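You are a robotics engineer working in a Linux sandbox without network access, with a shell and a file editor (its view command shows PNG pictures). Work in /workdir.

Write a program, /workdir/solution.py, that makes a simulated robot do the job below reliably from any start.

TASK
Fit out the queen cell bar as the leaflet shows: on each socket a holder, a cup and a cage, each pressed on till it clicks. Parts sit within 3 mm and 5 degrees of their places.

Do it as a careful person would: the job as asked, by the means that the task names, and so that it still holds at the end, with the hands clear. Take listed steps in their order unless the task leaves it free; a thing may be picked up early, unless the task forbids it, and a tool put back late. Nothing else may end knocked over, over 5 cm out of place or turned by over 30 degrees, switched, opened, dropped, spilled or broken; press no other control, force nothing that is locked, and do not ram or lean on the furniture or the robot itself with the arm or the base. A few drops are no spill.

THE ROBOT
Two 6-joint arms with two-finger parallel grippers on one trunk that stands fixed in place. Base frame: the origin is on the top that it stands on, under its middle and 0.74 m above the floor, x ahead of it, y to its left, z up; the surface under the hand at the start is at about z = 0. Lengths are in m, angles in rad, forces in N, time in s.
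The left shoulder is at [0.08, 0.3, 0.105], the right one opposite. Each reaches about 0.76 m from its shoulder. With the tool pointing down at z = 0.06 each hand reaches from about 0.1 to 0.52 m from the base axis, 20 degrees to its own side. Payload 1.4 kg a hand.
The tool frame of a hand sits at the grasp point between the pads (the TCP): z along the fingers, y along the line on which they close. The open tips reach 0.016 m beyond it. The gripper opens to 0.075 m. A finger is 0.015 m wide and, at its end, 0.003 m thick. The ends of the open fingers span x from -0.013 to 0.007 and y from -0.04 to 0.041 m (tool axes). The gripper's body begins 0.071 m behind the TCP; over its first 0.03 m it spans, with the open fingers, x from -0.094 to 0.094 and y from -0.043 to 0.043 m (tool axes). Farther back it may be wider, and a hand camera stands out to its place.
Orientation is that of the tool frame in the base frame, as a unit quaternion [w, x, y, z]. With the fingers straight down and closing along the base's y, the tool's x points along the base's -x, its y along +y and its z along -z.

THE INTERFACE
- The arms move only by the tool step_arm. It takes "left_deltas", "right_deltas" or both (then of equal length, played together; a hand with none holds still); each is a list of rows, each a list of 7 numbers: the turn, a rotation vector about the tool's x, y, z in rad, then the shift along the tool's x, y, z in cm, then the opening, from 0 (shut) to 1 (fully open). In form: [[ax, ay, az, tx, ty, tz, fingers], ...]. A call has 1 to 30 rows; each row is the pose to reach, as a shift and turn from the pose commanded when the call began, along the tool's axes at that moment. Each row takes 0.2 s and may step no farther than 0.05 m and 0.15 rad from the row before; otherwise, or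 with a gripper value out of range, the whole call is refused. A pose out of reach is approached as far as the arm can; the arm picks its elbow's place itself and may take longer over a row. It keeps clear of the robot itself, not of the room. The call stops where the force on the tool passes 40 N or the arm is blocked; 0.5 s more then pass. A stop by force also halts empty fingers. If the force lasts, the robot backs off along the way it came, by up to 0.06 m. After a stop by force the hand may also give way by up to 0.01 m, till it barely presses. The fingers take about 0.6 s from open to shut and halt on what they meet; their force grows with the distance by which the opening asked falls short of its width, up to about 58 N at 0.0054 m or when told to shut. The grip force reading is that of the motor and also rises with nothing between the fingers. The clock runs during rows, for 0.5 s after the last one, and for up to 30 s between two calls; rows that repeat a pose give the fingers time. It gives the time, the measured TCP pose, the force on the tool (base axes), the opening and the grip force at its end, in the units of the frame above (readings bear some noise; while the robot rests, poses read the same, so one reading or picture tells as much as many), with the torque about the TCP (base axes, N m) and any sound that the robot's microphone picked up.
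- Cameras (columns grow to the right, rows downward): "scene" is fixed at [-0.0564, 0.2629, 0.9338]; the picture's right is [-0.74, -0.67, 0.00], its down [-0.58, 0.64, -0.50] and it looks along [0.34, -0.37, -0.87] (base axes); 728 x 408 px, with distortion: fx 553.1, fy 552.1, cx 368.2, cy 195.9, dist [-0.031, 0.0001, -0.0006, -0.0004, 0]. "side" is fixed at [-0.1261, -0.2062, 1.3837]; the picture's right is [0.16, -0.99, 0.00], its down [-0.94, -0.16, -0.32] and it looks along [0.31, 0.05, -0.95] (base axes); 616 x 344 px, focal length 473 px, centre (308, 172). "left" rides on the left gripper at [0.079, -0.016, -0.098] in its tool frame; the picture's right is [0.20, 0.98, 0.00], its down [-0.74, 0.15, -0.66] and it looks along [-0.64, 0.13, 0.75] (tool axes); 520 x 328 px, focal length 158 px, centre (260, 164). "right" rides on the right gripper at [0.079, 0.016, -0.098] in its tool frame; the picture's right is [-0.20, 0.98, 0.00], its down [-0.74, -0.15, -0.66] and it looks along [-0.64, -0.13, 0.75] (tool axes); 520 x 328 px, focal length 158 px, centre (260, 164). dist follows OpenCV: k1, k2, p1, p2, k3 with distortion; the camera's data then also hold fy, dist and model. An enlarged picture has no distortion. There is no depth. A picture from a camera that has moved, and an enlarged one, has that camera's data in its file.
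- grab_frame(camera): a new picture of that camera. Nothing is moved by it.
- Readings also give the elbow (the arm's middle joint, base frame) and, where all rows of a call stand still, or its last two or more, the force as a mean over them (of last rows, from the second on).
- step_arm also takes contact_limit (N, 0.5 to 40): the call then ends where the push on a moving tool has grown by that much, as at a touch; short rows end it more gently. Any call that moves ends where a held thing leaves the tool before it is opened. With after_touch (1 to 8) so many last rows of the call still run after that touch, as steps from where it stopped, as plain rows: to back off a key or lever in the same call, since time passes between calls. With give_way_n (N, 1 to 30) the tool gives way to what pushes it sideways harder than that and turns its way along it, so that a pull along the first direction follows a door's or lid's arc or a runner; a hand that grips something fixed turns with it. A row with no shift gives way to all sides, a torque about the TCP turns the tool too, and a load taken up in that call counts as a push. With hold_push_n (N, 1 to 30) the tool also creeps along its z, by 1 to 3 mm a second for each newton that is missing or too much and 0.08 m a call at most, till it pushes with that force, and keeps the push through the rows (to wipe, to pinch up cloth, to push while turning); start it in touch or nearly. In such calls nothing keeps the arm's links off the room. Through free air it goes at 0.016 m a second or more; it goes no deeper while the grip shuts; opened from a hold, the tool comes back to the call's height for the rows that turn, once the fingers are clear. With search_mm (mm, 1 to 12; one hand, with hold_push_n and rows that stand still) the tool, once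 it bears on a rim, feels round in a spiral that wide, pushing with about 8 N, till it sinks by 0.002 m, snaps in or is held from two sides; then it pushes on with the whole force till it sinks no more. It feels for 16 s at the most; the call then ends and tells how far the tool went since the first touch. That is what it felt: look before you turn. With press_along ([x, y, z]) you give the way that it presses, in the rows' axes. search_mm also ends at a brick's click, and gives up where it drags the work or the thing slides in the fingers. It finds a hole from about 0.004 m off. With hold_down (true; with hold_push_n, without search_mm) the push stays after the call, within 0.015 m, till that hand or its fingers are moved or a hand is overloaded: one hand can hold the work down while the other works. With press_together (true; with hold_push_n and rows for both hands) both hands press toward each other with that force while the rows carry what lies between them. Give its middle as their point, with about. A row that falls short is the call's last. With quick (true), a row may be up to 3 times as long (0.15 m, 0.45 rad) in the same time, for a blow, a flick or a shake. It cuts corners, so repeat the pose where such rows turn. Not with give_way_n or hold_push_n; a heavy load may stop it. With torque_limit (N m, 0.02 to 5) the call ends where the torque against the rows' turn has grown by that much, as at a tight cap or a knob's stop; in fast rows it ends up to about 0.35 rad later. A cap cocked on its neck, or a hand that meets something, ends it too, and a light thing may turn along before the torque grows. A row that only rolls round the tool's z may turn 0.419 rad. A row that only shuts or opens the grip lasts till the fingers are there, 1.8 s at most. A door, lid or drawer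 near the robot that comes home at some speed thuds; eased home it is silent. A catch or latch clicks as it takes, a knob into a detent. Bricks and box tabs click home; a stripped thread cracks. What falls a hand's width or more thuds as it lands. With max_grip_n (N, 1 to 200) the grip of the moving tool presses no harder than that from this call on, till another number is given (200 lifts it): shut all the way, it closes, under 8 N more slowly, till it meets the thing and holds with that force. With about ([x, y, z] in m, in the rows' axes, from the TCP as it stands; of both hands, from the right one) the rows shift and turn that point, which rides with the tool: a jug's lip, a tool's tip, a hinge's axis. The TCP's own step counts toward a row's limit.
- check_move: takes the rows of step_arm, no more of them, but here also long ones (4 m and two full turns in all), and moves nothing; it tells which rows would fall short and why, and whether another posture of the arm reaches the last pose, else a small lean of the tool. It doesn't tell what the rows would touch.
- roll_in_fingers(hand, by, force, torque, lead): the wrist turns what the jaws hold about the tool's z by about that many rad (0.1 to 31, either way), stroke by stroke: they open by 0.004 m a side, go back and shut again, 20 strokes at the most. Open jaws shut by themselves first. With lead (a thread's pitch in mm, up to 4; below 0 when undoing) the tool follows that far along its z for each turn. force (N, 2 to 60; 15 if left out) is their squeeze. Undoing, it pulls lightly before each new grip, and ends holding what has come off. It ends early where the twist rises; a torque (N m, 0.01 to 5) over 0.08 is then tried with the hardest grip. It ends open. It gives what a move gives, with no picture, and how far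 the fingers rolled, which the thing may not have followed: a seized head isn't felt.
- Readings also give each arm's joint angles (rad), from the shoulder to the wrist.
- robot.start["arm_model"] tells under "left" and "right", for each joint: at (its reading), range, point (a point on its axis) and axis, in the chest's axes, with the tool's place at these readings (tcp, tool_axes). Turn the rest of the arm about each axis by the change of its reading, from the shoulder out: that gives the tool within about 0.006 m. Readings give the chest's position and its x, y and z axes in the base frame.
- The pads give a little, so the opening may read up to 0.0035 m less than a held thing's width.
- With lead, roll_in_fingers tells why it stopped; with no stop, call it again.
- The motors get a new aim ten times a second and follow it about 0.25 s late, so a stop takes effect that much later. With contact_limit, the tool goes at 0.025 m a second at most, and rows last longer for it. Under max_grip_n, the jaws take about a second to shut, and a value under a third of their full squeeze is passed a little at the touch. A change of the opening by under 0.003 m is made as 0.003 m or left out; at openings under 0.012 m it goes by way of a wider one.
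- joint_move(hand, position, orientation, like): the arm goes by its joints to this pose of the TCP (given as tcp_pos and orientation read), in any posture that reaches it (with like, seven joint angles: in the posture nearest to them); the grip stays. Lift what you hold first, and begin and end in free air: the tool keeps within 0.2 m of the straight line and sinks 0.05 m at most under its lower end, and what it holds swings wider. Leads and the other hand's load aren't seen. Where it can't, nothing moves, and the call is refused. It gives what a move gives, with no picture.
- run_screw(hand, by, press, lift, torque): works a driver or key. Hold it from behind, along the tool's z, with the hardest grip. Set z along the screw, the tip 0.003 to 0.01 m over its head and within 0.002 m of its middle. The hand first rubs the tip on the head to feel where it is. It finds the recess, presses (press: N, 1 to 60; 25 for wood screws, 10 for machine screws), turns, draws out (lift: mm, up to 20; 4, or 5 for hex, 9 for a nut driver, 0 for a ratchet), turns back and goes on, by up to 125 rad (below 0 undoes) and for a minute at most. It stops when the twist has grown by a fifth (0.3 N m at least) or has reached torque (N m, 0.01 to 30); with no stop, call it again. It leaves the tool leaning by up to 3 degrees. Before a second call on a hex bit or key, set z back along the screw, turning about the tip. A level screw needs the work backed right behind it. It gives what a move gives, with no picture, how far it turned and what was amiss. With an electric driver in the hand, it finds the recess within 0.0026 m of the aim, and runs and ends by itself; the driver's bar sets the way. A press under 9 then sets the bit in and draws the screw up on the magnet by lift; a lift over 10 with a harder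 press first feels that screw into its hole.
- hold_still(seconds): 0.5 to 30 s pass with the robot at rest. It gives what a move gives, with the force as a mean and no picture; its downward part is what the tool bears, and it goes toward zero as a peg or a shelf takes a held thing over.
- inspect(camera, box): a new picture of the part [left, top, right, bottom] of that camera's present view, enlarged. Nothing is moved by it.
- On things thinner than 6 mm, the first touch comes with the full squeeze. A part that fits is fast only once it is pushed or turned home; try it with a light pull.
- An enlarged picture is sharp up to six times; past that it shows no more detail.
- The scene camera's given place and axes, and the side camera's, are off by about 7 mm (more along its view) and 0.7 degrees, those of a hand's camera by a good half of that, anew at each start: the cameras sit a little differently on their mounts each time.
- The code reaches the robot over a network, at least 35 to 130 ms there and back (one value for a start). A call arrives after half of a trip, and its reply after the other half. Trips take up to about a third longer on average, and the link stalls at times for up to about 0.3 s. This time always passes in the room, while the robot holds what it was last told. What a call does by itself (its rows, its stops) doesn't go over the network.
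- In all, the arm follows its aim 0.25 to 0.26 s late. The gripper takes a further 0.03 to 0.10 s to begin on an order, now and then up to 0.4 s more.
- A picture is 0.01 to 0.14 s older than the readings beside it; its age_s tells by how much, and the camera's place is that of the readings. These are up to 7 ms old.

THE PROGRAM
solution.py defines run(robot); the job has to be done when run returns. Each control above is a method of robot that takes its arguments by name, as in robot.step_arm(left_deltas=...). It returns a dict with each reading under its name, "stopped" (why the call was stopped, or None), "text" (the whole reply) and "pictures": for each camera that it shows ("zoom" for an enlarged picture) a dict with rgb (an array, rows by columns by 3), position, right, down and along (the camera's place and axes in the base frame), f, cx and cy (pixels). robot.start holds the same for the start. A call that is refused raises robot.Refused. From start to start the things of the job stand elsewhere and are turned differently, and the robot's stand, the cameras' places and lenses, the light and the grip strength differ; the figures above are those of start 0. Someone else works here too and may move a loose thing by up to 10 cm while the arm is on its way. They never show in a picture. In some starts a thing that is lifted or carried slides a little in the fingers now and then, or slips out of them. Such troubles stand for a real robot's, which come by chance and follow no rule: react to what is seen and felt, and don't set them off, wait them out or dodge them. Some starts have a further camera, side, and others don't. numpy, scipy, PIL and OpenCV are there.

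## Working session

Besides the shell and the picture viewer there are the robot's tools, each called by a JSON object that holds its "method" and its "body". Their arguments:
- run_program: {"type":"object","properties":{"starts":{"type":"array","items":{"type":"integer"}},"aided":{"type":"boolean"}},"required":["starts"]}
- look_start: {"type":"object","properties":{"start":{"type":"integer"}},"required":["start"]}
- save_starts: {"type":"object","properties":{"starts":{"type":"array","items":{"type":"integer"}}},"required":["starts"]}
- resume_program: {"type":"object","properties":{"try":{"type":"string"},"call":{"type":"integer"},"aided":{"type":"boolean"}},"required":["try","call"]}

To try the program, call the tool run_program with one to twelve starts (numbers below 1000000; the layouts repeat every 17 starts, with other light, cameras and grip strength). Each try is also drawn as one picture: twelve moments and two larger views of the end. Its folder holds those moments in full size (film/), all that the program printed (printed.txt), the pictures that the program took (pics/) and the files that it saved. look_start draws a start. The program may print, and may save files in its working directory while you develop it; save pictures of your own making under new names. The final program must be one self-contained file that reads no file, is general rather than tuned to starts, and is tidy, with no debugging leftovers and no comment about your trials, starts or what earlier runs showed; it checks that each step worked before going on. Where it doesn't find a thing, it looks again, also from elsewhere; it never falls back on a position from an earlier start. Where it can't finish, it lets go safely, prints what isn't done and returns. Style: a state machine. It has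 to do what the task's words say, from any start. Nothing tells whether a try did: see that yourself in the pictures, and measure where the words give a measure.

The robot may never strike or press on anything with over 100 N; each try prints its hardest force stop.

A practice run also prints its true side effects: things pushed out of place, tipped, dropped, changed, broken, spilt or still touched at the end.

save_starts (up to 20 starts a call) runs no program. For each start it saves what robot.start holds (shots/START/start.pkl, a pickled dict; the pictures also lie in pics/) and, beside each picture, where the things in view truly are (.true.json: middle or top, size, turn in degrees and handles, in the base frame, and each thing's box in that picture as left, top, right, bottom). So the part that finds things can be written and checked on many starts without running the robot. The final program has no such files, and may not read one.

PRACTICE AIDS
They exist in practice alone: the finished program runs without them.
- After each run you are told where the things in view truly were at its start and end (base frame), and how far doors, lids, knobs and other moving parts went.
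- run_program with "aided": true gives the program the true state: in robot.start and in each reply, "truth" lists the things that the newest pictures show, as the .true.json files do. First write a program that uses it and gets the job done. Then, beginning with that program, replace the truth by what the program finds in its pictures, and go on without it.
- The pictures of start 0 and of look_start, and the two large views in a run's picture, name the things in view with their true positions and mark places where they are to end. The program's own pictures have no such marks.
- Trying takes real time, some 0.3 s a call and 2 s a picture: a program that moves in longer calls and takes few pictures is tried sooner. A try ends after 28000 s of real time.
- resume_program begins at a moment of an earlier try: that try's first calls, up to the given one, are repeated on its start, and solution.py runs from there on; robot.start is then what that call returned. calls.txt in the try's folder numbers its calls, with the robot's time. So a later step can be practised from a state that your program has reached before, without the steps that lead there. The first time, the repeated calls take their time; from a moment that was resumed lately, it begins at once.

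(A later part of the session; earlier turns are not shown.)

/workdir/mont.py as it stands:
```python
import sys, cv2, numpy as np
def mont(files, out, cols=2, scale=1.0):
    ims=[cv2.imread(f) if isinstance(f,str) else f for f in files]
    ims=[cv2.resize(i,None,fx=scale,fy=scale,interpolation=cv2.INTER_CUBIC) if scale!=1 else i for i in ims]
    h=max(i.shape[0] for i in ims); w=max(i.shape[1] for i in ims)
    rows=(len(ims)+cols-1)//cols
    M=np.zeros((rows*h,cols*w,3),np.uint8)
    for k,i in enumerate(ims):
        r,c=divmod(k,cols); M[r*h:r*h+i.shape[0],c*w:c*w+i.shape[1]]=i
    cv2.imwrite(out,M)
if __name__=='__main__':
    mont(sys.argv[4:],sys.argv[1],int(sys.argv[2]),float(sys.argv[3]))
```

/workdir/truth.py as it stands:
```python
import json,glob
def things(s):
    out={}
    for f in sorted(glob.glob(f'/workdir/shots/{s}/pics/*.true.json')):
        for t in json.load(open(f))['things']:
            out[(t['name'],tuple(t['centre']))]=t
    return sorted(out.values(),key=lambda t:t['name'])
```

```bash
cd /workdir; cat src/e_finding.py src/f_room.py
```

```text
# ---------------------------------------------------------------- finding the bar and the parts

class Part:
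    def __init__(self, kind, centre, axis):
        self.kind, self.centre, self.axis = kind, centre, axis


class Mosaic:
    """What a set of views shows of the table, laid on the plan."""

    def __init__(self, views):
        self.views, self.qualities = views, []
        self.free = np.zeros(Plan.SHAPE, np.float32)
        colours, pale, weights = 0.0, 0.0, np.full((2,) + Plan.SHAPE, 1e-3, np.float32)
        for view in views:
            layers, quality = from_above(view, [kind.name for kind in KINDS], 0.008)
            colours, weights[0] = colours + quality * np.array(layers), weights[0] + quality
            self.qualities.append((255 * quality).astype(np.uint8))
            layers, quality = from_above(view, ["holder"], Bar.TOP)
            pale, weights[1] = pale + quality * layers[0], weights[1] + quality
            layers, quality = from_above(view, ["table"], 0.0)
            self.free = np.maximum(self.free, layers[0] * (quality > 0.02))
            view.layers.clear()
        self.bulky = cv2.morphologyEx((self.free < 0.5).astype(np.uint8), cv2.MORPH_OPEN, Plan.disc(0.05)) > 0
        self.colours, self.pale = dict(zip(KINDS, colours / weights[0])), pale / weights[1]

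    def views_of(self, point, count):
        """The views that show a point best."""
        merits = [quality[Plan.cell(point)] / np.linalg.norm(view.place - point)
                  for view, quality in zip(self.views, self.qualities)]
        return [self.views[k].around(point) for k in np.argsort(merits)[::-1][:count] if merits[k] > 0]

    def bar(self):
        """The bar's fit, from its row of pale patches with table on either side; or None."""
        best = (0.0, None, None)
        for angle in np.radians(np.arange(-180, 0, 3)):
            along, across = stencil(angle, 0.19)
            gaps = np.abs(along % Bar.PITCH - Bar.PITCH / 2) < Bar.PITCH / 2 - Bar.PLATE
            patches = gaps & (along < Bar.HALF_LENGTH) & (across < Bar.HALF_WIDTH)
            dark = ~patches & (along < 0.19) & (across < 0.024)
            score = mean_under(self.pale, patches / patches.sum() - 1.5 * dark / dark.sum())
            cell = np.unravel_index(score.argmax(), Plan.SHAPE)
            if score[cell] > best[0]:
                best = (score[cell], Plan.place(cell, Bar.TOP), spun(angle, 2))
        if best[0] < 0.15:
            return None
        views = sorted(self.views, key=lambda view: np.linalg.norm(view.place - best[1]))[:5]
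        fit = Fit(views, Bar(), best[1], best[2], belief([0.006, 0.006, 0.003], [0.003, 0.003, 0.05]), reach=0.004)
        for view in views:
            view.layers.clear()
        return fit if fit.support > 0.3 else None

    def candidates(self, kind):
        """Places of the right colour and size for a kind of part, with the way that it may lie."""
        colour, found = self.colours[kind], []
        shapes = [(0.0, 0.0)] + [(a, kind.length / 2) for a in np.radians(np.arange(0, 180, 10)) if kind is CAGE]
        scores = []
        for angle, half in shapes:
            along, across = stencil(angle, half + kind.radius + 0.012)
            beyond = np.maximum(along - half, across - kind.radius) if half else np.hypot(along, across) - kind.radius
            inner, ring = beyond < -0.001, (beyond > 0.004) & (beyond < 0.011)
            scores.append(mean_under(colour, inner / inner.sum() - 1.5 * ring / ring.sum())
                          + 0.2 * mean_under(self.free, ring / ring.sum()))
        which, score = np.argmax(scores, 0), np.max(scores, 0) * ~self.bulky
        while score.max() > 0.3 and len(found) < 12:
            cell = np.unravel_index(score.argmax(), Plan.SHAPE)
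            angle, half = shapes[which[cell]]
            found.append((Plan.place(cell, 0.0), angle if half else None))
            Plan.draw(score, found[-1][0], heading(angle) * half, kind.radius + 0.004, 0)
        return found

    def parts(self, kind, bar):
        """The parts of a kind that are not on the bar, the surest first."""
        parts = []
        for place, angle in self.candidates(kind):
            views = self.views_of(place + UP * kind.radius, 3)
            on_bar = np.all(np.abs((place - bar.centre) @ bar.axes)[:2] < [Bar.HALF_LENGTH, Bar.HALF_WIDTH])
            part = None if on_bar or not views else recognise(views, kind, place, 0.006, angle)
            if part and all(np.linalg.norm(part.centre - other.centre) > 1.5 * kind.radius for other in parts):
                parts.append(part)
        return parts


def stencil(angle, radius):
    """Distances along and across a line through the middle of a square of plan cells."""
    n = int(radius / Plan.CELL + 0.5)
    x, y = np.mgrid[-n:n + 1, -n:n + 1] * Plan.CELL
    return np.abs(x * np.cos(angle) + y * np.sin(angle)), np.abs(y * np.cos(angle) - x * np.sin(angle))


def mean_under(image, weights):
    return cv2.filter2D(image, -1, weights.astype(np.float32), borderType=cv2.BORDER_CONSTANT)


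def recognise(views, kind, place, reach, angle=None, blockers=()):
    """The part that rests near place, standing or lying; None if there is none."""
    ground = place * [1, 1, 0] + UP * max(0.0, place[2] - kind.length / 2)
    full = np.arange(0, (2 if kind is HOLDER else 1) * np.pi, np.pi / 12)
    angles = full if angle is None else angle + np.array([0.0, -0.15, 0.15])
    attitudes = [[(ground + UP * kind.length / 2, frame_of(sign * UP))] for sign in (1, -1)[:1 + (kind is HOLDER)]]
    attitudes.append([(ground + UP * kind.radius, frame_of(heading(a))) for a in angles])
    best, fits = 0.0, []
    for poses in attitudes:
        trials = []
        for view in views:
            trials.append(match_at_rest(view, kind, poses, reach, blockers))
            if trials[-1][0] > 1.3:
                poses = [(poses[0][0], trials[-1][1].axes)]
        merit = sum(merit for merit, _ in trials) * (0.92 if poses[0][1][2, 2] < -0.5 else 1.0)
        if merit > best:
            best, fits = merit, [fit for merit, fit in trials if merit > 1.05 and fit.support > 0.6]
    fits = [fit for fit in fits if colour_share(fit.views[0], kind, fit.centre, fit.axis) > 0.3]
    if not fits:
        return None
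    axis = fits[0].axis
    if kind is not HOLDER and sum(top_evidence(fit) * np.sign(fit.axis @ axis) for fit in fits) < 0:
        axis = -axis
    return Part(kind, np.median([fit.centre for fit in fits], 0), axis)


def match_at_rest(view, kind, poses, reach, blockers):
    """(merit, fit) of the best of these resting poses; a lying cage may also slope."""
    height = poses[0][0][2]
    score, centre, axes = best_match(view, kind, poses, [reach, reach, 0.004], blockers)
    if kind is CAGE and abs(axes[2, 2]) < 0.5:
        poses = [(centre + UP * abs(slope) * 0.03, axes @ rot([turn, slope, 0]))
                 for turn in (0, -0.08, 0.08) for slope in (0, -0.1, 0.1, -0.22, 0.22)]
        score, centre, axes = best_match(view, kind, poses, 0.004, blockers)
    if score < 0.2:
        return 0.0, None
    slope = 0.06 if kind is CAGE else 0.03
    fit = Fit([view], kind, centre, axes, belief([0.01, 0.01, 0.003], [slope, slope, 0.2]), blockers,
              expected=np.r_[centre[:2], height])
    return score + fit.support, fit


def colour_share(view, kind, centre, axis):
    """How much of a part's middle has the part's colour in a view."""
    spread = np.mgrid[-2:3, -2:3].reshape(2, -1).T / 2
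    sideways = unit(np.cross(axis, centre - view.place))
    points = centre + spread @ [0.35 * kind.length * axis, 0.7 * kind.radius * sideways]
    points = points[~view.hidden_by_hand(points)]
    return view.sample(view.layer(kind.name), view.project(points)[0]).mean() if len(points) else 0.0


def end_face(view, kind, centre, axis):
    """Which end faces the camera (1: the top), how large it shows, and how hollow it looks."""
    end = np.sign((view.place - centre) @ axis)
    middle = centre + axis * end * kind.length / 2
    ring = heading(np.arange(0, 2 * np.pi, np.pi / 12)) @ frame_of(axis).T
    radii = np.r_[np.array([0.25, 0.5, 0.75]) * kind.bore, (kind.bore + kind.radius) / 2 - 0.0001]
    points = (middle + radii[:, None, None] * ring).reshape(-1, 3)
    uv, depth = view.project(points)
    shown = (view.inside(uv) & ~view.hidden_by_hand(points)).reshape(4, -1)
    if shown[:3].mean() < 0.5:
        return end, 0.0, 0.0
    light = np.log(view.sample(view.layer("rgb")[..., 0].copy(), uv) + 1).reshape(4, -1)
    size = kind.bore * view.f / depth.mean() * abs(unit(view.place - middle) @ axis)
    return end, size, float(np.ptp(np.percentile(light[:3][shown[:3]], [8, 92])))


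def top_evidence(fit):
    """Positive if the fit's axis points to the part's top: a cup's open end, a cage's closed one."""
    end, size, hollow = end_face(fit.views[0], fit.shape, fit.centre, fit.axis)
    return end * ramp(size, 1.5, 8.0) * np.clip(hollow / 0.13 - 1, -1, 1) * (1 if fit.shape is CUP else -1)


def fine_calibration(chains, mosaic, bar, parts):
    """Improve the arms' errors, and the places of the bar and the parts, on their edges in every view."""
    adjustment = Adjustment(chains)
    for part in parts:
        rest = part.kind.lowest(part.axis)
        mark = adjustment.add_mark(part.kind.name, np.r_[part.centre[:2], rest], 0.004 if part.kind is CAGE else 0.001)
        for view in mosaic.views_of(part.centre, 8):
            score, centre, axes = best_match(view, part.kind, [(part.centre, frame_of(part.axis))], [0.014, 0.014, 0.004])
            fit = Fit([view], part.kind, centre, axes, belief(0.006, 0.06))
            if score > 0.35 and fit.support > 0.8:
                adjustment.add_sighting(view, mark, fit.centre, 0.003, 0.03 if part.kind is CAGE else 1.0)
    sockets = bar.centre + np.outer(Bar.SOCKETS, bar.axes[:, 0])
    marks = [adjustment.add_mark("socket", np.r_[place[:2], Bar.TOP], 0.0005) for place in sockets]
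    for view in mosaic.views:
        shown = view.inside(view.project(sockets)[0], 20) & ~view.hidden_by_hand(sockets)
        shown &= unit(sockets - view.place)[:, 2] < -0.55
        if shown.sum() > 1:
            score, centre, axes = best_match(view, Bar(), [(bar.centre, bar.axes)], [0.014, 0.014, 0.008])
            fit = Fit([view], Bar(), centre, axes, belief(0.006, 0.02), reach=0.003)
            for k in np.flatnonzero(shown & (score > 0.3) & (fit.support > 0.6)):
                adjustment.add_sighting(view, marks[k], fit.centre + fit.axes[:, 0] * Bar.SOCKETS[k], 0.003, 0.02)
        view.layers.clear()
    adjustment.solve(5)
    for view in mosaic.views:
        view.update()
    for part, mark in zip(parts, adjustment.marks):
        part.centre = mark["place"]
    return adjustment


# ---------------------------------------------------------------- the room

def hand_spheres(chain, gap, held=None):
    """The gripper, and the part that it holds, as rows of (x, y, z, radius) in the tool frame."""
    rows = []
    for z in (0.0145, 0.006, -0.004, -0.015, -0.028, -0.045):
        r = finger_thickness(z) / 2
        rows += [(x, side * (gap / 2 + r), z, r)
                 for x in np.linspace(0.007 - r, finger_back(z) + 1.4 * r, 3) for side in (-1, 1)]
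    rows += [(x, y, -0.071, 0.010) for x in (0.0, -0.03, -0.06, -0.09) for y in (-0.036, 0.0, 0.036)]
    rows += [(x, y, -0.092, 0.018) for x in (-0.008, -0.08) for y in (-0.026, 0.026)]
    rows += [(-0.044, 0.0, z, 0.036) for z in (-0.105, -0.135, -0.165)]
    camera = np.array([0.087, np.sign(chain.given_mount[0][1]) * 0.017, -0.107])
    rows += [(*camera, 0.025), (0.05, camera[1] / 2, -0.115, 0.022), (0.015, 0.0, -0.115, 0.022)]
    if held:
        ends = np.linspace(-1, 1, 4) * (held.kind.length / 2 - 0.7 * held.kind.radius)
        rows += [(*(held.centre + held.axis * end), held.kind.radius) for end in ends]
    return np.array(rows)


def cylinder(start, end, radius, overhang=0.0):
    return np.r_[(start + end) / 2, unit(end - start), np.linalg.norm(end - start) / 2 + overhang, radius]


def cylinder_distance(points, cylinders):
    """Signed distance from each point to the nearest of these cylinders."""
    if not len(cylinders):
        return np.ones(points.shape[:-1])
    cylinders, flat = np.array(cylinders, np.float32), points.reshape(-1, 3).astype(np.float32)
    centres, axes = cylinders[:, :3], cylinders[:, 3:6]
    along = axes @ flat.T - (centres * axes).sum(1)[:, None]
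    square = (flat ** 2).sum(1) - 2 * centres @ flat.T + (centres ** 2).sum(1)[:, None]
    radial = np.sqrt(np.maximum(square - along ** 2, 0)) - cylinders[:, 7:]
    return corner_distance(radial, np.abs(along) - cylinders[:, 6:7]).min(0).reshape(points.shape[:-1])


def corner_distance(a, b):
    """Signed distance to a body from the distances to two of its faces that meet at right angles."""
    return np.sqrt(np.maximum(a, 0) ** 2 + np.maximum(b, 0) ** 2) + np.minimum(np.maximum(a, b), 0)


class Room:
    """The bar with what is on it, the loose parts, and all else that the arms keep clear of."""

    LOW = 0.022        # height of the cradle and of other flat things
    LEAN = 1.9         # how steeply the leaflet rises behind its foot
    VOXEL = 0.01

    def __init__(self, arms):
        self.arms, self.loose = arms, []
        self.filled = np.zeros(len(Bar.SOCKETS), int)     # how many parts each socket bears

    def chart(self, free, bar):
        """Take the bar's place, and the obstacles from the cells that were seen to be table."""
        self.bar_axes = spun(np.arctan2(bar.axes[1, 0], bar.axes[0, 0]), 2)
        self.sockets = np.r_[bar.centre[:2], Bar.TOP] + np.outer(Bar.SOCKETS, self.bar_axes[:, 0])
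        cells = Plan.points(0.0)
        off_bar = np.abs((cells - bar.centre) @ self.bar_axes)[..., :2] - Bar.CRADLE
        blocked = ((free < 0.5) & (off_bar.max(-1) > 0.006)).astype(np.uint8)
        for part in self.loose:
            Plan.draw(blocked, part.centre, part.axis * part.kind.length / 2, part.kind.radius + 0.008, 0)
        blocked = cv2.morphologyEx(blocked, cv2.MORPH_OPEN, Plan.disc(0.007))
        low = (blocked > 0) | (off_bar.max(-1) < 0)
        self.low = (ndimage.distance_transform_edt(~low) - ndimage.distance_transform_edt(low)) * Plan.CELL

        # What is bulky is tall. Walls go on beside the robot; all else rises from its near edge.
        tall = cv2.morphologyEx(blocked, cv2.MORPH_OPEN, np.ones((33, 33))) > 0
        near = Plan.cell(np.array([0.26, 0.0]))[0]
        tall[:near] = tall[near]
        heights, height = np.zeros(Plan.SHAPE), tall[0] * 1.0
        for row in range(Plan.SHAPE[0]):
            heights[row] = height = (height + self.LEAN * Plan.CELL) * tall[row]
        stride = int(self.VOXEL / Plan.CELL + 0.5)
        heights = ndimage.maximum_filter(heights, (1, 21))[::stride, ::stride]
        self.tall = ndimage.distance_transform_edt(heights[..., None] <= np.arange(55) * self.VOXEL) * self.VOXEL

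    def part_on(self, socket, kind):
        return Part(kind, self.sockets[socket] + UP * (kind.seat - Bar.TOP), UP)

    def fixtures(self, arm, socket):
        """The robot's own body, and the stacks on all sockets but the given one."""
        cylinders = [cylinder(np.array([-0.012, 0.0, 0.0]), np.array([-0.012, 0.0, 0.8]), 0.04)]
        for other in self.arms:
            cylinders.append(cylinder(other.chain.base, other.chain.base + UP * 0.15, 0.043))
            if other is not arm:
                tcp, _, joints, _ = other.chain.true_frames(other.home)
                cylinders += [cylinder(joints[1], joints[2], 0.04, 0.03), cylinder(joints[2], joints[3], 0.045, 0.03),
                              cylinder(joints[3], tcp, 0.1, 0.02)]
        for k, count in enumerate(self.filled):
            top = ((STUD,) + KINDS)[count]
            if k != socket:
                cylinders.append(cylinder(self.sockets[k], self.part_on(k, top).centre + UP * top.length / 2, 0.0115))
        return cylinders

    def distances(self, points, fixtures, ignore=None):
        """From points to the firm things, and to the loose and the low ones."""
        voxels = np.moveaxis(points - np.r_[Plan.CORNER, 0], -1, 0) / self.VOXEL
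        firm = ndimage.map_coordinates(self.tall, voxels, order=1, mode="nearest") - 0.008
        parts = [np.r_[part.centre, part.axis, part.kind.length / 2, part.kind.radius]
                 for part in self.loose if part is not ignore]
        low = corner_distance(self.low[Plan.cell(points)], points[..., 2] - self.LOW)
        return np.minimum(firm, cylinder_distance(points, fixtures)), np.minimum(low, cylinder_distance(points, parts))

    def clearances(self, arm, postures, spheres, ignore=None, socket=None):
        """For each posture: the arm's distance to the table, to firm things and to loose ones."""
        fixtures, results = self.fixtures(arm, socket), [np.zeros((3, 0))]
        radii = np.r_[spheres[:, 3], 0.04, 0.04, 0.035, 0.035, 0.04]
        for first in range(0, len(postures), 100):
            p, R, joints, _ = arm.chain.true_frames(postures[first:first + 100])
            hand = p[:, None] + spheres[:, :3] @ R.swapaxes(1, 2)
            links = np.array([[0, 0, 1], [0, 1, 0], [1 / 3, 2 / 3, 0], [2 / 3, 1 / 3, 0], [1, 0, 0]]) @ joints[:, 2:5]
            points = np.concatenate([hand, links], 1)
            firm, loose = self.distances(points, fixtures, ignore)
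            upper, offsets = (joints[:, 2] - joints[:, 1])[:, None], hand - joints[:, 1:2]
            share = np.clip((offsets * upper).sum(-1, keepdims=True) / (upper ** 2).sum(-1, keepdims=True), 0, 1)
            own = np.linalg.norm(offsets - share * upper, axis=-1) - 0.035
            firm[:, :len(spheres)] = np.minimum(firm[:, :len(spheres)], own)
            results.append((np.array([points[..., 2], firm, loose]) - radii).min(-1))
        return np.hstack(results)

    def route(self, arm, goal, spheres):
        """Postures between which the arm goes straight by its joints to goal; None if there is no way."""
        ends = np.array([arm.q, goal])
        at_ends = self.clearances(arm, ends, spheres).min(0)
        weights = np.array([0.35, 0.35, 0.3, 0.2, 0.18, 0.09])     # m of travel for a rad

        def length(a, b):
            return np.linalg.norm((a - b) * weights, axis=-1)

        def safe(a, b, margin):
            steps = np.linspace(0, 1, int(length(a, b).max() / 0.015) + 3)[:, None, None]
            postures = (a + (b - a) * steps).reshape(-1, 6)
            needed = np.minimum((at_ends[:, None] - 0.004 + 0.25 * length(postures, ends[:, None])).min(0), margin)
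            return (self.clearances(arm, postures, spheres).min(0) > needed).reshape(len(steps), -1).all(0)

        if safe(ends[:1], ends[1:], 0.022)[0]:
            return [goal]
        for margin, spread in ((0.022, 0.2), (0.015, 0.35), (0.008, 0.5)):
            stops = []
            for end in ends:
                near = end + RANDOM.normal(0, spread, (250, 6)) * [0.7, 1, 1, 1, 0.7, 1] * RANDOM.uniform(0.4, 1.4, (250, 1))
                near = near[arm.chain.slack(near) > 0.03]
                room = self.clearances(arm, near, spheres).min(0)
                near = near[np.argsort(length(near, end) - 2.5 * np.minimum(room, 0.06))[:30]]
                stops.append(np.vstack([end, near[safe(end[None], near, margin)]]))
            a, b = np.repeat(stops[0], len(stops[1]), 0), np.tile(stops[1], (len(stops[0]), 1))
            order = np.argsort(length(ends[0], a) + length(a, b) + length(b, goal))
            for batch in (order[:10], order[10:40], RANDOM.permutation(order[40:])[:80]):
                good = batch[safe(a[batch], b[batch], margin)] if len(batch) else []
                if len(good):
                    return [a[good[0]], b[good[0]], goal]
        return None
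```

```bash
cd /workdir; cat src/g_planner.py; cat dev/t10.py; cat dev/common.py
```

```text
# ---------------------------------------------------------------- choosing picks and puts

BEARINGS = np.arange(24) * np.pi / 12
TILTS = np.radians([0, 15, -15, 30, -28, 44, -38])
TURNING_TILT = TILTS[5]      # a part taken like this is stood up by tilting the tool the other way
HOVER = 0.045


class Stance:
    """A pose of one arm's tool that is approached from straight above."""

    def __init__(self, arm, p, R, gap, cost, socket=None):
        self.arm, self.p, self.R, self.gap, self.cost, self.socket = arm, p, R, gap, cost, socket

    @property
    def rise(self):
        return HOVER if self.socket is None else 0.03

    def hover(self):
        return self.arm.chain.readings_for(self.p + UP * self.rise, self.R)


def is_standing(axis):
    return np.abs(axis[..., 2]) > 0.8


def grasp_point(kind, centre, axis, R, gap, offset=0.0):
    """Where the TCP goes to take a part with the tool's axes at R.

    A lying part is taken offset from its middle, toward the camera.
    """
    x, y = R[..., 0], R[..., 1]
    down = unit(y * y[..., 2:] - UP)
    slope = (down * x).sum(-1)
    pad = np.interp(slope, [-0.57, 0, 0.57], [-0.004, 0.0005, 0.006])
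    corner = np.maximum((0.007 - pad) * slope, (-0.005 - pad) * slope)
    lying = np.minimum(kind.radius - kind.tips[1], kind.radius - 0.0005 - (gap / 2 + 0.002) * np.abs(y[..., 2]))
    depth = np.where(is_standing(axis), kind.length / 2 - kind.tips[0], lying) - corner
    along = axis * (np.sign((axis * x).sum(-1)) * offset * ~is_standing(axis))[..., None]
    return centre + along + down * depth[..., None] - x * pad[..., None] - R[..., 2] * 0.0165


def in_tool(part, p, R):
    """A part as it lies in the frame of a tool at this pose."""
    return Part(part.kind, R.T @ (part.centre - p), R.T @ part.axis)


def tilt_for(held, pitch):
    """The tool's tilt at which a held part leans by pitch from upright toward the camera."""
    return wrapped(pitch - np.arctan2(held.axis[0], -held.axis[2]))


class Planner:
    """Finds the cheapest next move for one kind of part, in the room as it is now.

    A part goes onto its socket from a standing start, so one that lies is first stood up on a
    free spot; one that can't be stood up as it lies is first laid down another way.
    """

    STEP = 3.0       # what one more pick and put costs

    def __init__(self, room, kind, shunned):
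        self.room, self.kind, self.shunned = room, kind, shunned
        self.gap = 2 * kind.radius + 0.012
        self.sockets = np.flatnonzero(room.filled == KINDS.index(kind))
        grid = np.mgrid[0.11:0.48:0.028, -0.62:0.62:0.028, 0.008:0.009].reshape(3, -1).T
        space = np.minimum(*room.distances(grid, room.fixtures(room.arms[0], None)))
        self.spots = grid[space > 0.022 + kind.length / 3] * [1, 1, 0]
        self.detour = 2.0 * np.linalg.norm(self.spots[:, None] - room.sockets[self.sockets], axis=-1).min(1)

    def rate(self, arm, p, R, gap, rise=HOVER, ignore=None, socket=None):
        """The cost of each of these poses, from what it comes near; infinite where it can't be taken."""
        postures = arm.chain.readings_for(np.array([p, p + UP * rise]), R)
        slack = arm.chain.slack(postures).min(0)
        cost, reached = np.full(len(p), np.inf), slack > 0.035
        spheres = hand_spheres(arm.chain, gap)
        table, firm, loose = self.room.clearances(arm, postures[0, reached], spheres, ignore, socket)
        cost[reached] = (ramp(slack[reached], 0.2, 0.03) + 1.5 * ramp(firm, 0.02, 0) + ramp(loose, 0.007, 0)
                         + 8 * ramp(loose, 0, -0.006) + np.where((table > -0.001) & (firm > 0) & (loose > -0.008), 0, np.inf))
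        for other, posture in self.shunned:
            if other is arm:
                cost[reached] += 3 * np.exp(-((postures[1, reached] - posture) ** 2).sum(1) / 0.2 ** 2)
        return cost

    def insertion(self, arm, held):
        """The best way to press a held part onto a socket."""
        tilt, best = tilt_for(held, 0.0), Stance(arm, None, None, None, np.inf)
        if not TILTS.min() - 0.1 < tilt < TILTS.max() or abs(held.axis[1]) > 0.1:
            return best
        R = tool_axes(BEARINGS, tilt)
        view = 0.6 * np.abs(heading(BEARINGS) @ self.room.bar_axes[:, 0])
        for socket in self.sockets:
            p = self.room.part_on(socket, self.kind).centre - R @ held.centre
            cost = self.rate(arm, p, R, self.gap, 0.03, socket=socket) + view + 12 * max(abs(tilt) - 0.07, 0)
            if cost.min() < best.cost:
                best = Stance(arm, p[cost.argmin()], R[cost.argmin()], self.gap, cost.min(), socket)
        return best

    def usual_grip(self, axis, tilt):
        part, R = Part(self.kind, np.zeros(3), axis), tool_axes(0.0, tilt)
        return in_tool(part, grasp_point(self.kind, part.centre, axis, R, self.gap, self.kind.offsets[0]), R)

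    def over_spots(self, arm, held, tilt, spots):
        """Poses, by spot and bearing, in which a held part rests on the table; and their costs."""
        R = tool_axes(BEARINGS, tilt)
        p = spots[:, None] + UP * self.kind.lowest(R[0] @ held.axis) - R @ held.centre
        spheres = hand_spheres(arm.chain, self.gap)
        short = max(0.0, (spheres[:, 3] - spheres[:, :3] @ R[0, 2]).max() - p[0, 0, 2])
        p[..., 2] += short
        cost = self.rate(arm, p.reshape(-1, 3), np.tile(R, (len(spots), 1, 1)), self.gap).reshape(p.shape[:2])
        return p, R, cost + (150 * short if short < 0.007 else np.inf)

    @cached_property
    def from_standing(self):
        """What it costs to fit a part that stands on each spot."""
        costs = []
        for arm in self.room.arms:
            grips = [self.usual_grip(UP, tilt) for tilt in TILTS]
            fits = np.array([self.insertion(arm, grip).cost for grip in grips])
            picks = {k: self.over_spots(arm, grips[k], TILTS[k], self.spots)[2].min(1) + abs(TILTS[k])
                     for k in np.argsort(fits)[:1 if fits[0] < 2 else 3] if fits[k] < np.inf}
            if picks:
                costs.append(np.min([pick + fits[k] for k, pick in picks.items()], 0))
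                if 0 not in picks:
                    costs.append(self.over_spots(arm, grips[0], 0.0, self.spots)[2].min(1) + self.STEP + costs[-1].min())
        return np.min(costs + [np.full(len(self.spots), np.inf)], 0) + self.detour

    @cached_property
    def from_lying(self):
        """The same for a part that lies on each spot with its top toward each bearing."""
        grip = self.usual_grip(heading(0.0), TURNING_TILT)
        return np.min([self.over_spots(arm, grip, TURNING_TILT, self.spots)[2] + TURNING_TILT
                       + self.standing_up(arm, grip).cost for arm in self.room.arms], 0) + self.detour[:, None]

    def best_spot(self, arm, held, tilt, ahead):
        """The best put on the table at this tilt, given the cost ahead by spot and bearing."""
        best = Stance(arm, None, None, self.gap, np.inf)
        order = np.argsort(ahead.min(1))
        for first in range(0, len(order), 30):
            spots = order[first:first + 30]
            if ahead[spots[0]].min() + self.STEP + 0.3 >= best.cost:
                break
            p, R, cost = self.over_spots(arm, held, tilt, self.spots[spots])
            cost += ahead[spots] + self.STEP
            spot, bearing = np.unravel_index(cost.argmin(), cost.shape)
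            if cost.min() < best.cost:
                best = Stance(arm, p[spot, bearing], R[bearing], self.gap, cost.min())
        return best

    def standing_tilt(self, held):
        """The tilt at which to stand a held part on the table, and how far from upright it is then."""
        tilt = np.clip(tilt_for(held, 0.0), self.kind.least_tilt, TURNING_TILT)
        return tilt, angle_between(tool_axes(0.0, tilt) @ held.axis, UP)

    def standing_up(self, arm, held):
        tilt, lean = self.standing_tilt(held)
        if lean > self.kind.most_lean:
            return Stance(arm, None, None, None, np.inf)
        return self.best_spot(arm, held, tilt, self.from_standing[:, None] + 3 * lean)

    def laying_down(self, arm, held):
        tilts = np.radians(np.arange(-38, 45, 2))
        slopes = np.abs((tool_axes(0.0, tilts) @ held.axis)[:, 2])
        k = np.argmin(slopes + 0.02 * np.abs(tilts))
        if slopes[k] > 0.45:
            return Stance(arm, None, None, None, np.inf)
        axis = tool_axes(0.0, tilts[k]) @ held.axis
        turn = int(np.rint(np.arctan2(axis[1], axis[0]) / BEARINGS[1]))
        return self.best_spot(arm, held, tilts[k], np.roll(self.from_lying, -turn, 1))

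    def put(self, arm, held, may_insert=True):
        """The best place for a held part; its cost includes all that is still to do with the part."""
        best = self.insertion(arm, held) if may_insert else Stance(arm, None, None, None, np.inf)
        for steps, way in enumerate((self.standing_up, self.laying_down), 1):
            if best.cost > steps * self.STEP and len(self.spots):
                best = min(best, way(arm, held), key=lambda stance: stance.cost)
        return best

    def grasps(self, arm, part):
        """The ways in which an arm can take a part, the cheapest for each way of holding it."""
        kind, toward = self.kind, np.arctan2(part.axis[1], part.axis[0])
        if is_standing(part.axis):
            families = [(BEARINGS, 2 * kind.radius, 0.0, 0.0, [0.0])]
        else:
            leans = np.radians([0, 10, -10, 18, -18])
            families = [([toward + turn], 2 * kind.radius, offset, 0.6 * (k > 0), leans)
                        for turn in (0, np.pi) for k, offset in enumerate(kind.offsets)]
            if kind is CUP:
                families.append(([toward + np.pi / 2, toward - np.pi / 2], kind.length, 0.0, 1.5, [0.0]))
        stances = []
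        for bearings, width, offset, extra, leans in families:
            bearing, lean, tilt = (a.ravel() for a in np.meshgrid(bearings, leans, TILTS))
            R = Rotation.from_rotvec(np.outer(lean, part.axis)).as_matrix() @ tool_axes(bearing, tilt)
            for gap, narrow in ((width + 0.012, 0.0), (width + 0.006, 0.7)):
                p = grasp_point(kind, part.centre, part.axis, R, gap, offset * np.where((tilt > 0.6) | (kind is CAGE), 1, 0))
                cost = self.rate(arm, p, R, gap, ignore=part) + np.maximum(tilt, -2 * tilt) + 4 * np.abs(lean)
                for k in np.arange(len(TILTS)) + len(TILTS) * cost.reshape(-1, len(TILTS)).argmin(0):
                    if cost[k] < np.inf:
                        stances.append(Stance(arm, p[k], R[k], gap, cost[k] + extra + narrow))
        return stances

    def least_ahead(self, held):
        """A lower bound on what put() costs."""
        tilt, lean = self.standing_tilt(held)
        if lean > self.kind.most_lean:
            return 2 * self.STEP + 1.2
        return min(12 * max(abs(tilt) + lean - 0.07, 0), self.STEP + 0.3 + 3 * lean)

    def pick(self, active):
        """(part, stance) of the best pick, or None; the arm that is out already is preferred."""
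        options = []
        for part in self.room.loose:
            for arm in self.room.arms if part.kind is self.kind else ():
                for stance in self.grasps(arm, part):
                    stance.cost += 0.5 * (arm is not active) + np.linalg.norm(stance.p - arm.pose()[0])
                    held = in_tool(part, stance.p, stance.R)
                    options.append((stance.cost + self.least_ahead(held), part, stance, held))
        best, least, known = None, np.inf, {}
        for bound, part, stance, held in sorted(options, key=lambda option: option[0]):
            if bound + 0.5 > least:
                break
            key = (stance.arm.side, *np.rint(held.axis * 8), np.rint(held.centre @ held.axis / 0.008))
            if key not in known:
                known[key] = self.put(stance.arm, held).cost
            if stance.cost + known[key] < least:
                best, least = (part, stance), stance.cost + known[key]
        return best
from common import *
V='-v' in sys.argv
for s in [int(a) for a in sys.argv[1:] if a!='-v']:
    room=load_room(s);active=room.arms[0];n=0;t0=time.time();worst=0;tr=0
    for kind in KINDS:
        while any(p.kind is kind for p in room.loose) and (room.filled==KINDS.index(kind)).any() and n<60:
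            t=time.time();P=Planner(room,kind,[]);r=P.pick(active);n+=1
            if r is None: print(s,'NO PLAN',kind.name,[(p.centre*1e3,p.axis) for p in room.loose if p.kind is kind],room.filled);break
            part,st=r;t1=time.time()
            if st.arm is not active:
                if room.route(active,active.home,hand_spheres(active.chain,.03)) is None: print('no way home')
                active.q=active.home
            active=st.arm;r1=room.route(active,st.hover(),hand_spheres(active.chain,st.gap));active.q=st.hover()
            held=in_tool(part,st.p,st.R);room.loose.remove(part);pt=Planner(room,kind,[]).put(active,held);t2=time.time()
            r2=room.route(active,pt.hover(),hand_spheres(active.chain,.02,held));active.q=pt.hover();tr+=time.time()-t2
            if V or r1 is None or r2 is None or st.cost>3 or (pt.socket is not None and pt.cost>2): print(' ',kind.name,desc(st),'->',desc(pt),r1 and len(r1),r2 and len(r2),'t%.1f %.1f %.1f'%(t1-t,t2-t1,time.time()-t2))
            if pt.socket is None:
                ax=pt.R@held.axis;c=pt.p+pt.R@held.centre;ax=UP if ax[2]>.8 else unit(ax*[1,1,0]);room.loose.append(Part(kind,np.r_[c[:2],kind.lowest(ax)],ax))
            else: room.filled[pt.socket]+=1;active.q=active.chain.readings_for(pt.p+UP*.035,pt.R)
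    print(s,'ops',n,room.filled,'t %.0f route %.0f'%(time.time()-t0,tr))
import sys,pickle,time,glob,json; sys.path.insert(0,'/workdir')
from mont import mont
from truth import things
for _f in sorted(glob.glob('/workdir/src/*.py')): exec(compile(open(_f).read(),_f,'exec'))
np.set_printoptions(precision=2,suppress=True,linewidth=200)
def load_survey(s):
    d=pickle.load(open(f'/workdir/runs/007_start{s}/log.pkl','rb'));st=pickle.load(open(f'/workdir/shots/{s}/start.pkl','rb'))
    chains={h:Chain(d['model'][h],np.array(d['chest']),st['pictures'][h]) for h in('right','left')}
    views=[];gv={}
    for h,ch in chains.items():
        white=white_of([st['pictures'][h]]+[L['pic'] for L in d['log'] if L['hand']==h])
        for L in d['log']:
            if L['hand']!=h: continue
            q=np.array(L['r'][h+'_joint angles'])[Chain.JOINTS]
            views.append(View(L['pic'],white,ch,ch.readings_of(L['pic'],q),np.clip((L['q']-q)/[.003,.008,.01,.008,.008,.008],-1,1),0.))
        gv[h]=[View(p,white,ch,ch.readings_of(p,np.array(r[h+'_joint angles'])[Chain.JOINTS]),0.,r[h+'_finger_gap']) for r,p in d['grip'][h][:2]]
    return chains,views,gv
def draw(view,items,scale=1,crop=None):
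    im=np.clip(view.layer('rgb'),0,255).astype(np.uint8)[:,:,::-1]
    im=cv2.resize(im,None,fx=scale,fy=scale,interpolation=cv2.INTER_CUBIC);U=[]
    for it in items:
        _,uv,n=visible_edges(view,*it);U.append(uv)
        for u in uv: cv2.circle(im,tuple(int(round(x)) for x in (u+.5)*scale-.5),0 if scale<2 else 1,(255,0,255),-1)
    if crop:
        c=((view.project(items[0][1])[0]+.5)*scale).astype(int);im=np.pad(im,((crop,crop),(crop,crop),(0,0)));c=np.clip(c,0,np.array(im.shape[1::-1])-2*crop)
        im=im[c[1]:c[1]+2*crop,c[0]:c[0]+2*crop]
    return np.ascontiguousarray(im)
exec(open('/workdir/exp/base.py').read())
def bgr(v): return np.ascontiguousarray(np.clip(v.layer('rgb'),0,255).astype(np.uint8)[:,:,::-1])
def sheet(run,sel=None,cols=3,scale=1,out='/workdir/v/a.png'):
    d=load(run+'/state.pkl');ims=[]
    for i,(tag,v,k,c,A) in enumerate(d['pics']):
        if sel is not None and i not in sel: continue
        im=draw(v,[(Bar(k) if isinstance(k,int) else {x.name:x for x in KINDS}[k],c,A)])
        cv2.putText(im,'%d %s'%(i,tag),(5,15),0,.5,(0,255,255),1);ims.append(im)
    mont(ims,out,cols,scale);return d
class FakeRobot:
    def __init__(s,n): s.start=pickle.load(open(f'/workdir/shots/{n}/start.pkl','rb'))
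def trace(*a): pass
KN={k.name:k for k in KINDS}
def load_room(s):
    d=pickle.load(open(f'/workdir/dev/room{s}.pkl','rb'));arms=[Arm(FakeRobot(s),h) for h in('right','left')]
    for a in arms: a.chain.__dict__.update(d['chains'][a.side]);a.q=a.home.copy()
    room=Room(arms);room.loose=[Part(KN[n],c,a) for n,c,a in d['parts']]
    class B: centre,axes=d['bar']
    room.chart(d['free'].astype(np.float32),B);return room
def desc(st):
    x=st.R[:,0];z=st.R[:,2];y=st.R[:,1];b=np.cross(UP,y)
    return '%s p%s b%.0f t%.0f l%.0f g%.0f c%.1f s%s'%(st.arm.side[0],np.rint(st.p*1e3),np.degrees(np.arctan2(b[1],b[0]))%360,-np.degrees(np.arcsin(x[2])),np.degrees(np.arcsin(y[2])),st.gap*1e3,st.cost,st.socket)
```

```bash
cd /workdir; cat exp/lib.py; cat dev/t8.py; cat exp/e4.py | head -80
```

```text
LOG=[];PICS=[]
def P(*a): print(*a,file=open('log.txt','a'))
def tr(r,kind,near):
    T=[t for t in r.get('truth') or [] if t['name'].endswith(kind.name)]
    if not T: return None
    t=min(T,key=lambda t:np.linalg.norm(np.array(t['centre'])-near));return np.array(t['centre'])*1e3,t['tilt']
def truth(a,kind,near): return tr(a.robot.inspect(camera='scene',box=[0,0,728,408]),kind,near)
def find(a,kind,c,ax,reach,spin=0,tag=''):
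    ends=[c-ax*kind.length/2,c+ax*kind.length/2]
    v=a.close_view(ends,kind.radius+reach)
    s,c1,A=best_match(v,kind,[(c,frame_of(rot([0,0,np.radians(d)])@ax)) for d in np.arange(-spin,spin+1,8)],reach)
    f=Fit([v],kind,c1,A,belief(.006,[.03,.03,.15] if abs(ax[2])<.5 else .02))
    P(tag,'find',kind.name,'%.2f %.2f'%(s,f.support),f.centre*1e3,f.axis);PICS.append((tag,v,kind.name,f.centre,f.axes));return f.centre,f.axis
def pick(a,kind,c,ax,R,ct,force,gap):
    a.fingers(gap)
    goto(a,c-R@ct+UP*.07,R,1)
    for h,reach in((.03,.012),(.012,.005),(0,.003)):
        a.place(ct,c+UP*h,R,.0015,.001 if h==0 else .002,rounds=4);c,ax1=find(a,kind,c,ax,reach,8*(abs(ax[2])<.5),'pick%.3f'%h)
        if abs(ax[2])<.5:
            R=turn_onto(ax*[1,1,0],ax1*[1,1,0])@R;ax=ax1
        p,Rn=a.pose();P(' in tool',Rn.T@(c-p)*1e3,'want',ct*1e3)
    r=a.fingers(0,max_grip_n=force);P('grip',a.gap,r[a.side+'_grasp_force'],sound(r))
    p,Rn=a.pose();h=[Rn.T@(c-p)*[1,0,1],unit(Rn.T@ax*[1,0,1])]
    goto(a,p+UP*.06,Rn,1);return inhand(a,kind,h,.004,'lift')[0]
def inhand(a,kind,h,reach,tag,extra=None):
    p,R=a.pose();c,ax=p+R@h[0],R@h[1]
    v=a.close_view([c-ax*kind.length/2,c+ax*kind.length/2]+(extra or []),kind.radius+.006)
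    s,c1,A=best_match(v,kind,[(c,frame_of(rot(v.tool[:,1]*d)@ax)) for d in(0,-.1,.1)],[reach,.001,reach],frame=v.tool)
    f=Fit([v],kind,c1,A,belief([.003,.0005,.003],[.02,.1,.02],v.tool))
    h=[v.tool.T@(f.centre-v.tcp),v.tool.T@f.axis]
    P(tag,'inhand %.2f %.2f'%(s,f.support),h[0]*1e3,'gamma %.1f side %.1f'%(np.degrees(np.arctan2(h[1][0],-h[1][2])),np.degrees(h[1][1])),'gap',a.gap);PICS.append((tag,v,kind.name,f.centre,f.axes))
    return h,v,f
def socket(a,k,S,A,reach,block,v2,tag):
    v=a.close_view([S-A[:,0]*.075,S+A[:,0]*.075],.02);sh=Bar(k)
    s,c,_=best_match(v,sh,[(S,A)],reach,block)
    f=Fit([v]+v2,sh,c,A,belief(.006,.015),block)
    P(tag,'bar %.2f %.2f'%(s,f.support),f.centre*1e3,np.degrees(rotvec(f.axes@A.T)));PICS.append((tag,v,k,f.centre,f.axes));return f.centre,f.axes
def state(a,tag,kind=None,near=None):
    r=a.reply;p,R=a.pose()
    P(tag,'p',p*1e3,'aim-q',(a.aim-a.q)*1e3,'F',r[a.side+'_force'],'T',r[a.side+'_wrist_torque'],sound(r),truth(a,kind,near) if kind else '')
    LOG.append((tag,a.q.copy(),a.aim.copy(),r[a.side+'_force'],r[a.side+'_wrist_torque']))
def align(a,kind,h,k,S,A,R,heights,below):
    for hh,reach in heights:
        R=turn_onto(R@h[1],UP)@R
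        c=S+UP*(kind.seat-Bar.TOP+hh)
        a.place(h[0]-h[1]*kind.length/2,c-UP*kind.length/2,R,.0005 if hh<.012 else .002,.0015,.015,5)
        h,v,f=inhand(a,kind,h,.002,'al%.3f'%hh)
        block=[(kind,f.centre,f.axis)]+[(b,S+A[:,0]*(x-Bar.SOCKETS[k])+UP*(b.seat-Bar.TOP),UP) for x in Bar.SOCKETS for b in below]
        S,A=socket(a,k,S,A,reach,block,[v],'al%.3f'%hh)
        P(' foot rel seat',(f.centre-f.axis*kind.length/2-S-UP*(kind.seat-Bar.TOP-kind.length/2))*1e3,'tilt %.1f'%np.degrees(angle_between(f.axis,A[:,2])))
    return h,S,A,R

def lower(a,point,most,lagmax=.003,tag=''):
    p,R=a.pose();x=p+R@point;q0=a.q.copy()
    J=a.chain.jacobian(q0+a.chain.bias(q0),x);dq=np.linalg.solve(J,[0,0,-1,0,0,0])
    way=np.sign(dq)*(np.abs(dq)>.3);lead=np.where(way>0,a.trail[1],-a.trail[-1])*np.abs(way)
    for dz in np.arange(.002,most,.002):
        a.command(q0+dq*dz+lead);a.rest();p,R=a.pose();m=p+R@point-x
        P(tag,'lower %.0f'%(dz*1e3),m*1e3,a.reply[a.side+'_force'],a.clicks)
        if m[2]+dz>lagmax: return True
    return False
def press(a,kind,point,true,forces):
    p,R=a.pose();x=p+R@point;c0=a.clicks
    for F in forces:
        p,Rn=a.pose();z=(p+Rn@point)[2]
        goal=a.chain.readings_for(np.r_[x[:2],z]-R@point,R,a.q)
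        dq=np.linalg.solve(a.chain.jacobian(a.q),[0,0,-1,0,0,0]);way=np.sign(dq)*(np.abs(dq)>.3)*[0,1,1,0,0,0]
        a.push(point,goal+way*Arm.FRICTION,-UP*F);p,Rn=a.pose()
        P('F',F,(p+Rn@point-x)*1e3,np.degrees(rotvec(Rn@R.T)),a.reply[a.side+'_force'],a.clicks-c0,truth(a,kind,true))
        if a.clicks>c0 and F>=20: break
    a.command(a.q);a.rest()
def insert(a,kind,h,k,S,A,R,below,true,entry):
    goto(a,S+UP*(kind.seat+.05)-R@h[0],R,1)
    h,S,A,R=align(a,kind,h,k,S,A,R,[(.025,.008),(entry+.006,.003),(entry+.002,.002),(entry+.002,.002)],below)
    P('hover',truth(a,kind,true));foot=h[0]-h[1]*kind.length/2
    lower(a,foot,.016);P('lowered',truth(a,kind,true))
    press(a,kind,foot,true,[4,7,10,13,16,20,24,28,32]);inhand(a,kind,h,.005,'pressed')
    a.fingers(2*kind.radius+.012);p,R=a.pose();goto(a,p+UP*.05,R,1);P('released',truth(a,kind,true))
    PICS.append(('end',a.close_view(S+UP*.02,.04),k,S,A));return S,A
def standup(a,kind,h,spot,R,true):
    foot=h[0]-h[1]*kind.length/2;spot=np.array(spot)
    goto(a,spot+UP*.09-R@foot,R,1);h=inhand(a,kind,h,.003,'turned')[0];foot=h[0]-h[1]*kind.length/2
    P('tilt',np.degrees(angle_between(R@h[1],UP)))
    a.place(foot,spot+UP*.03,R);a.place(foot,spot+UP*.006,R);lower(a,foot,.02);a.command(a.q)
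    P('down',truth(a,kind,true));p,R=a.pose();c=p+R@h[0]
    a.fingers(2*kind.radius+.016);P('open',truth(a,kind,true));goto(a,p+UP*.02,R,1);goto(a,p+UP*.09,R,1);P('left',truth(a,kind,true));return c
from common import *
import resource
ims=[]
def main():
  for s in map(int,sys.argv[1:]):
    chains,views,gv=load_survey(s)
    for h,ch in chains.items(): find_mount(ch,gv[h])
    t=time.time();rough_calibration(list(chains.values()),views)
    t1=time.time();M=Mosaic(views);b=M.bar();t2=time.time();T=things(s)
    parts=[p for k in KINDS for p in M.parts(k,b)];t3=time.time()
    adj=fine_calibration(list(chains.values()),M,b,parts);t4=time.time();M=Mosaic(views);b=M.bar()
    print(s,'bar',b.centre*1e3,np.degrees(rotvec(b.axes)),'%.2f'%b.support,'t %.1f %.1f %.1f %.1f'%(t1-t,t2-t1,t3-t2,t4-t3),{n:sum(adj.marks[x[1]]['name']==n for x in adj.sightings) for n in('holder','cup','cage','socket')},np.median(np.abs(adj.misses),0))
    for kind in KINDS:
        X=np.array([t['centre'] for t in T if t['name'].endswith(kind.name)]);e=[]
        for f in parts:
          if f.kind is kind:
            d=X-f.centre;d=d[np.linalg.norm(d,axis=1).argmin()]
            e.append('(%.0f,%.0f,%.0f|%.1f)'%(*d*1e3,f.axis[2]))
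        print('  ',kind.name,*e)
  print(resource.getrusage(0).ru_maxrss/1e3)
main()
def run(robot):
    d=load('/workdir/runs/008_start0/state.pkl',robot);a=d['arms']['right']
    try:
        h=pick(a,HOLDER,np.array([.305,-.027,.006]),UP,toolR(200,0),np.array([0,0,.0105]),30,.042)
        S,A=np.array([.225,-.1774,.0225]),rot([0,0,np.pi/2])
        S,A=insert(a,HOLDER,h,2,S,A,toolR(180,0),[STUD],np.array([.235,-.18,.04]),.0075)
        c,ax=np.array([.395,-.277,.005]),unit([-.66,.75,0]);R=toolR(131.4,43)
        goto(a,[.35,-.25,.12],toolR(160,10),1)
        ct=R.T@(-ax*.0035+UP*.0045)+[.007,0,.0165]
        h=pick(a,CUP,c,ax,R,ct,12,.03)
        goto(a,[.3,-.5,.13],toolR(100,0),1)
        c=standup(a,CUP,h,[.28,-.6,0],toolR(45,-41),np.array([.29,-.6,0]))
        goto(a,[.28,-.58,.12],toolR(126,0),1)
        h=pick(a,CUP,c,UP,toolR(126,0),np.array([0,0,.0165]),15,.03)
        goto(a,[.28,-.4,.13],toolR(160,0),1)
        S,A=insert(a,CUP,h,2,S,A,toolR(180,0),[STUD,HOLDER],np.array([.235,-.18,.05]),.0055)
        goto(a,[.28,-.2,.13],toolR(190,0),1)
        c,ax=np.array([.31,-.212,.01]),unit([.96,.29,0])
        h=pick(a,CAGE,c,ax,toolR(196.8,0),np.array([0,0,.009]),20,.042)
        goto(a,[.28,-.45,.13],toolR(200,0),1);R=toolR(216,0);c=np.array([.28,-.6,.0115])
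        goto(a,c+UP*.07-R@h[0],R,1);a.place(h[0],c+UP*.006,R);lower(a,h[0],.02);a.command(a.q);p,R=a.pose();c,ax=p+R@h[0],unit(R@h[1]*[1,1,0])
        a.fingers(.04);goto(a,p+UP*.09,R,1);P('laid',truth(a,CAGE,c));a.rest(3);P('laid',truth(a,CAGE,c))
        goto(a,[.28,-.6,.14],toolR(126,0),1)
        R=toolR(np.degrees(np.arctan2(ax[1],ax[0])),45);ct=R.T@(-ax*.012+UP*.007)+[.007,0,.0165]
        h=pick(a,CAGE,c,ax,R,ct,20,.042)
        goto(a,[.28,-.6,.15],toolR(40,0),1)
        c=standup(a,CAGE,h,[.28,-.6,0],toolR(45,-45),np.array([.29,-.6,0.03]))
        goto(a,[.28,-.58,.17],toolR(126,0),1)
        h=pick(a,CAGE,c,UP,toolR(126,0),np.array([0,0,.025]),25,.042)
        goto(a,[.28,-.4,.17],toolR(160,0),1)
        S,A=insert(a,CAGE,h,2,S,A,toolR(180,0),[STUD,HOLDER],np.array([.235,-.18,.07]),.0052)
    finally: save('state.pkl',dict(arms=d['arms'],pics=PICS,log=LOG))
```

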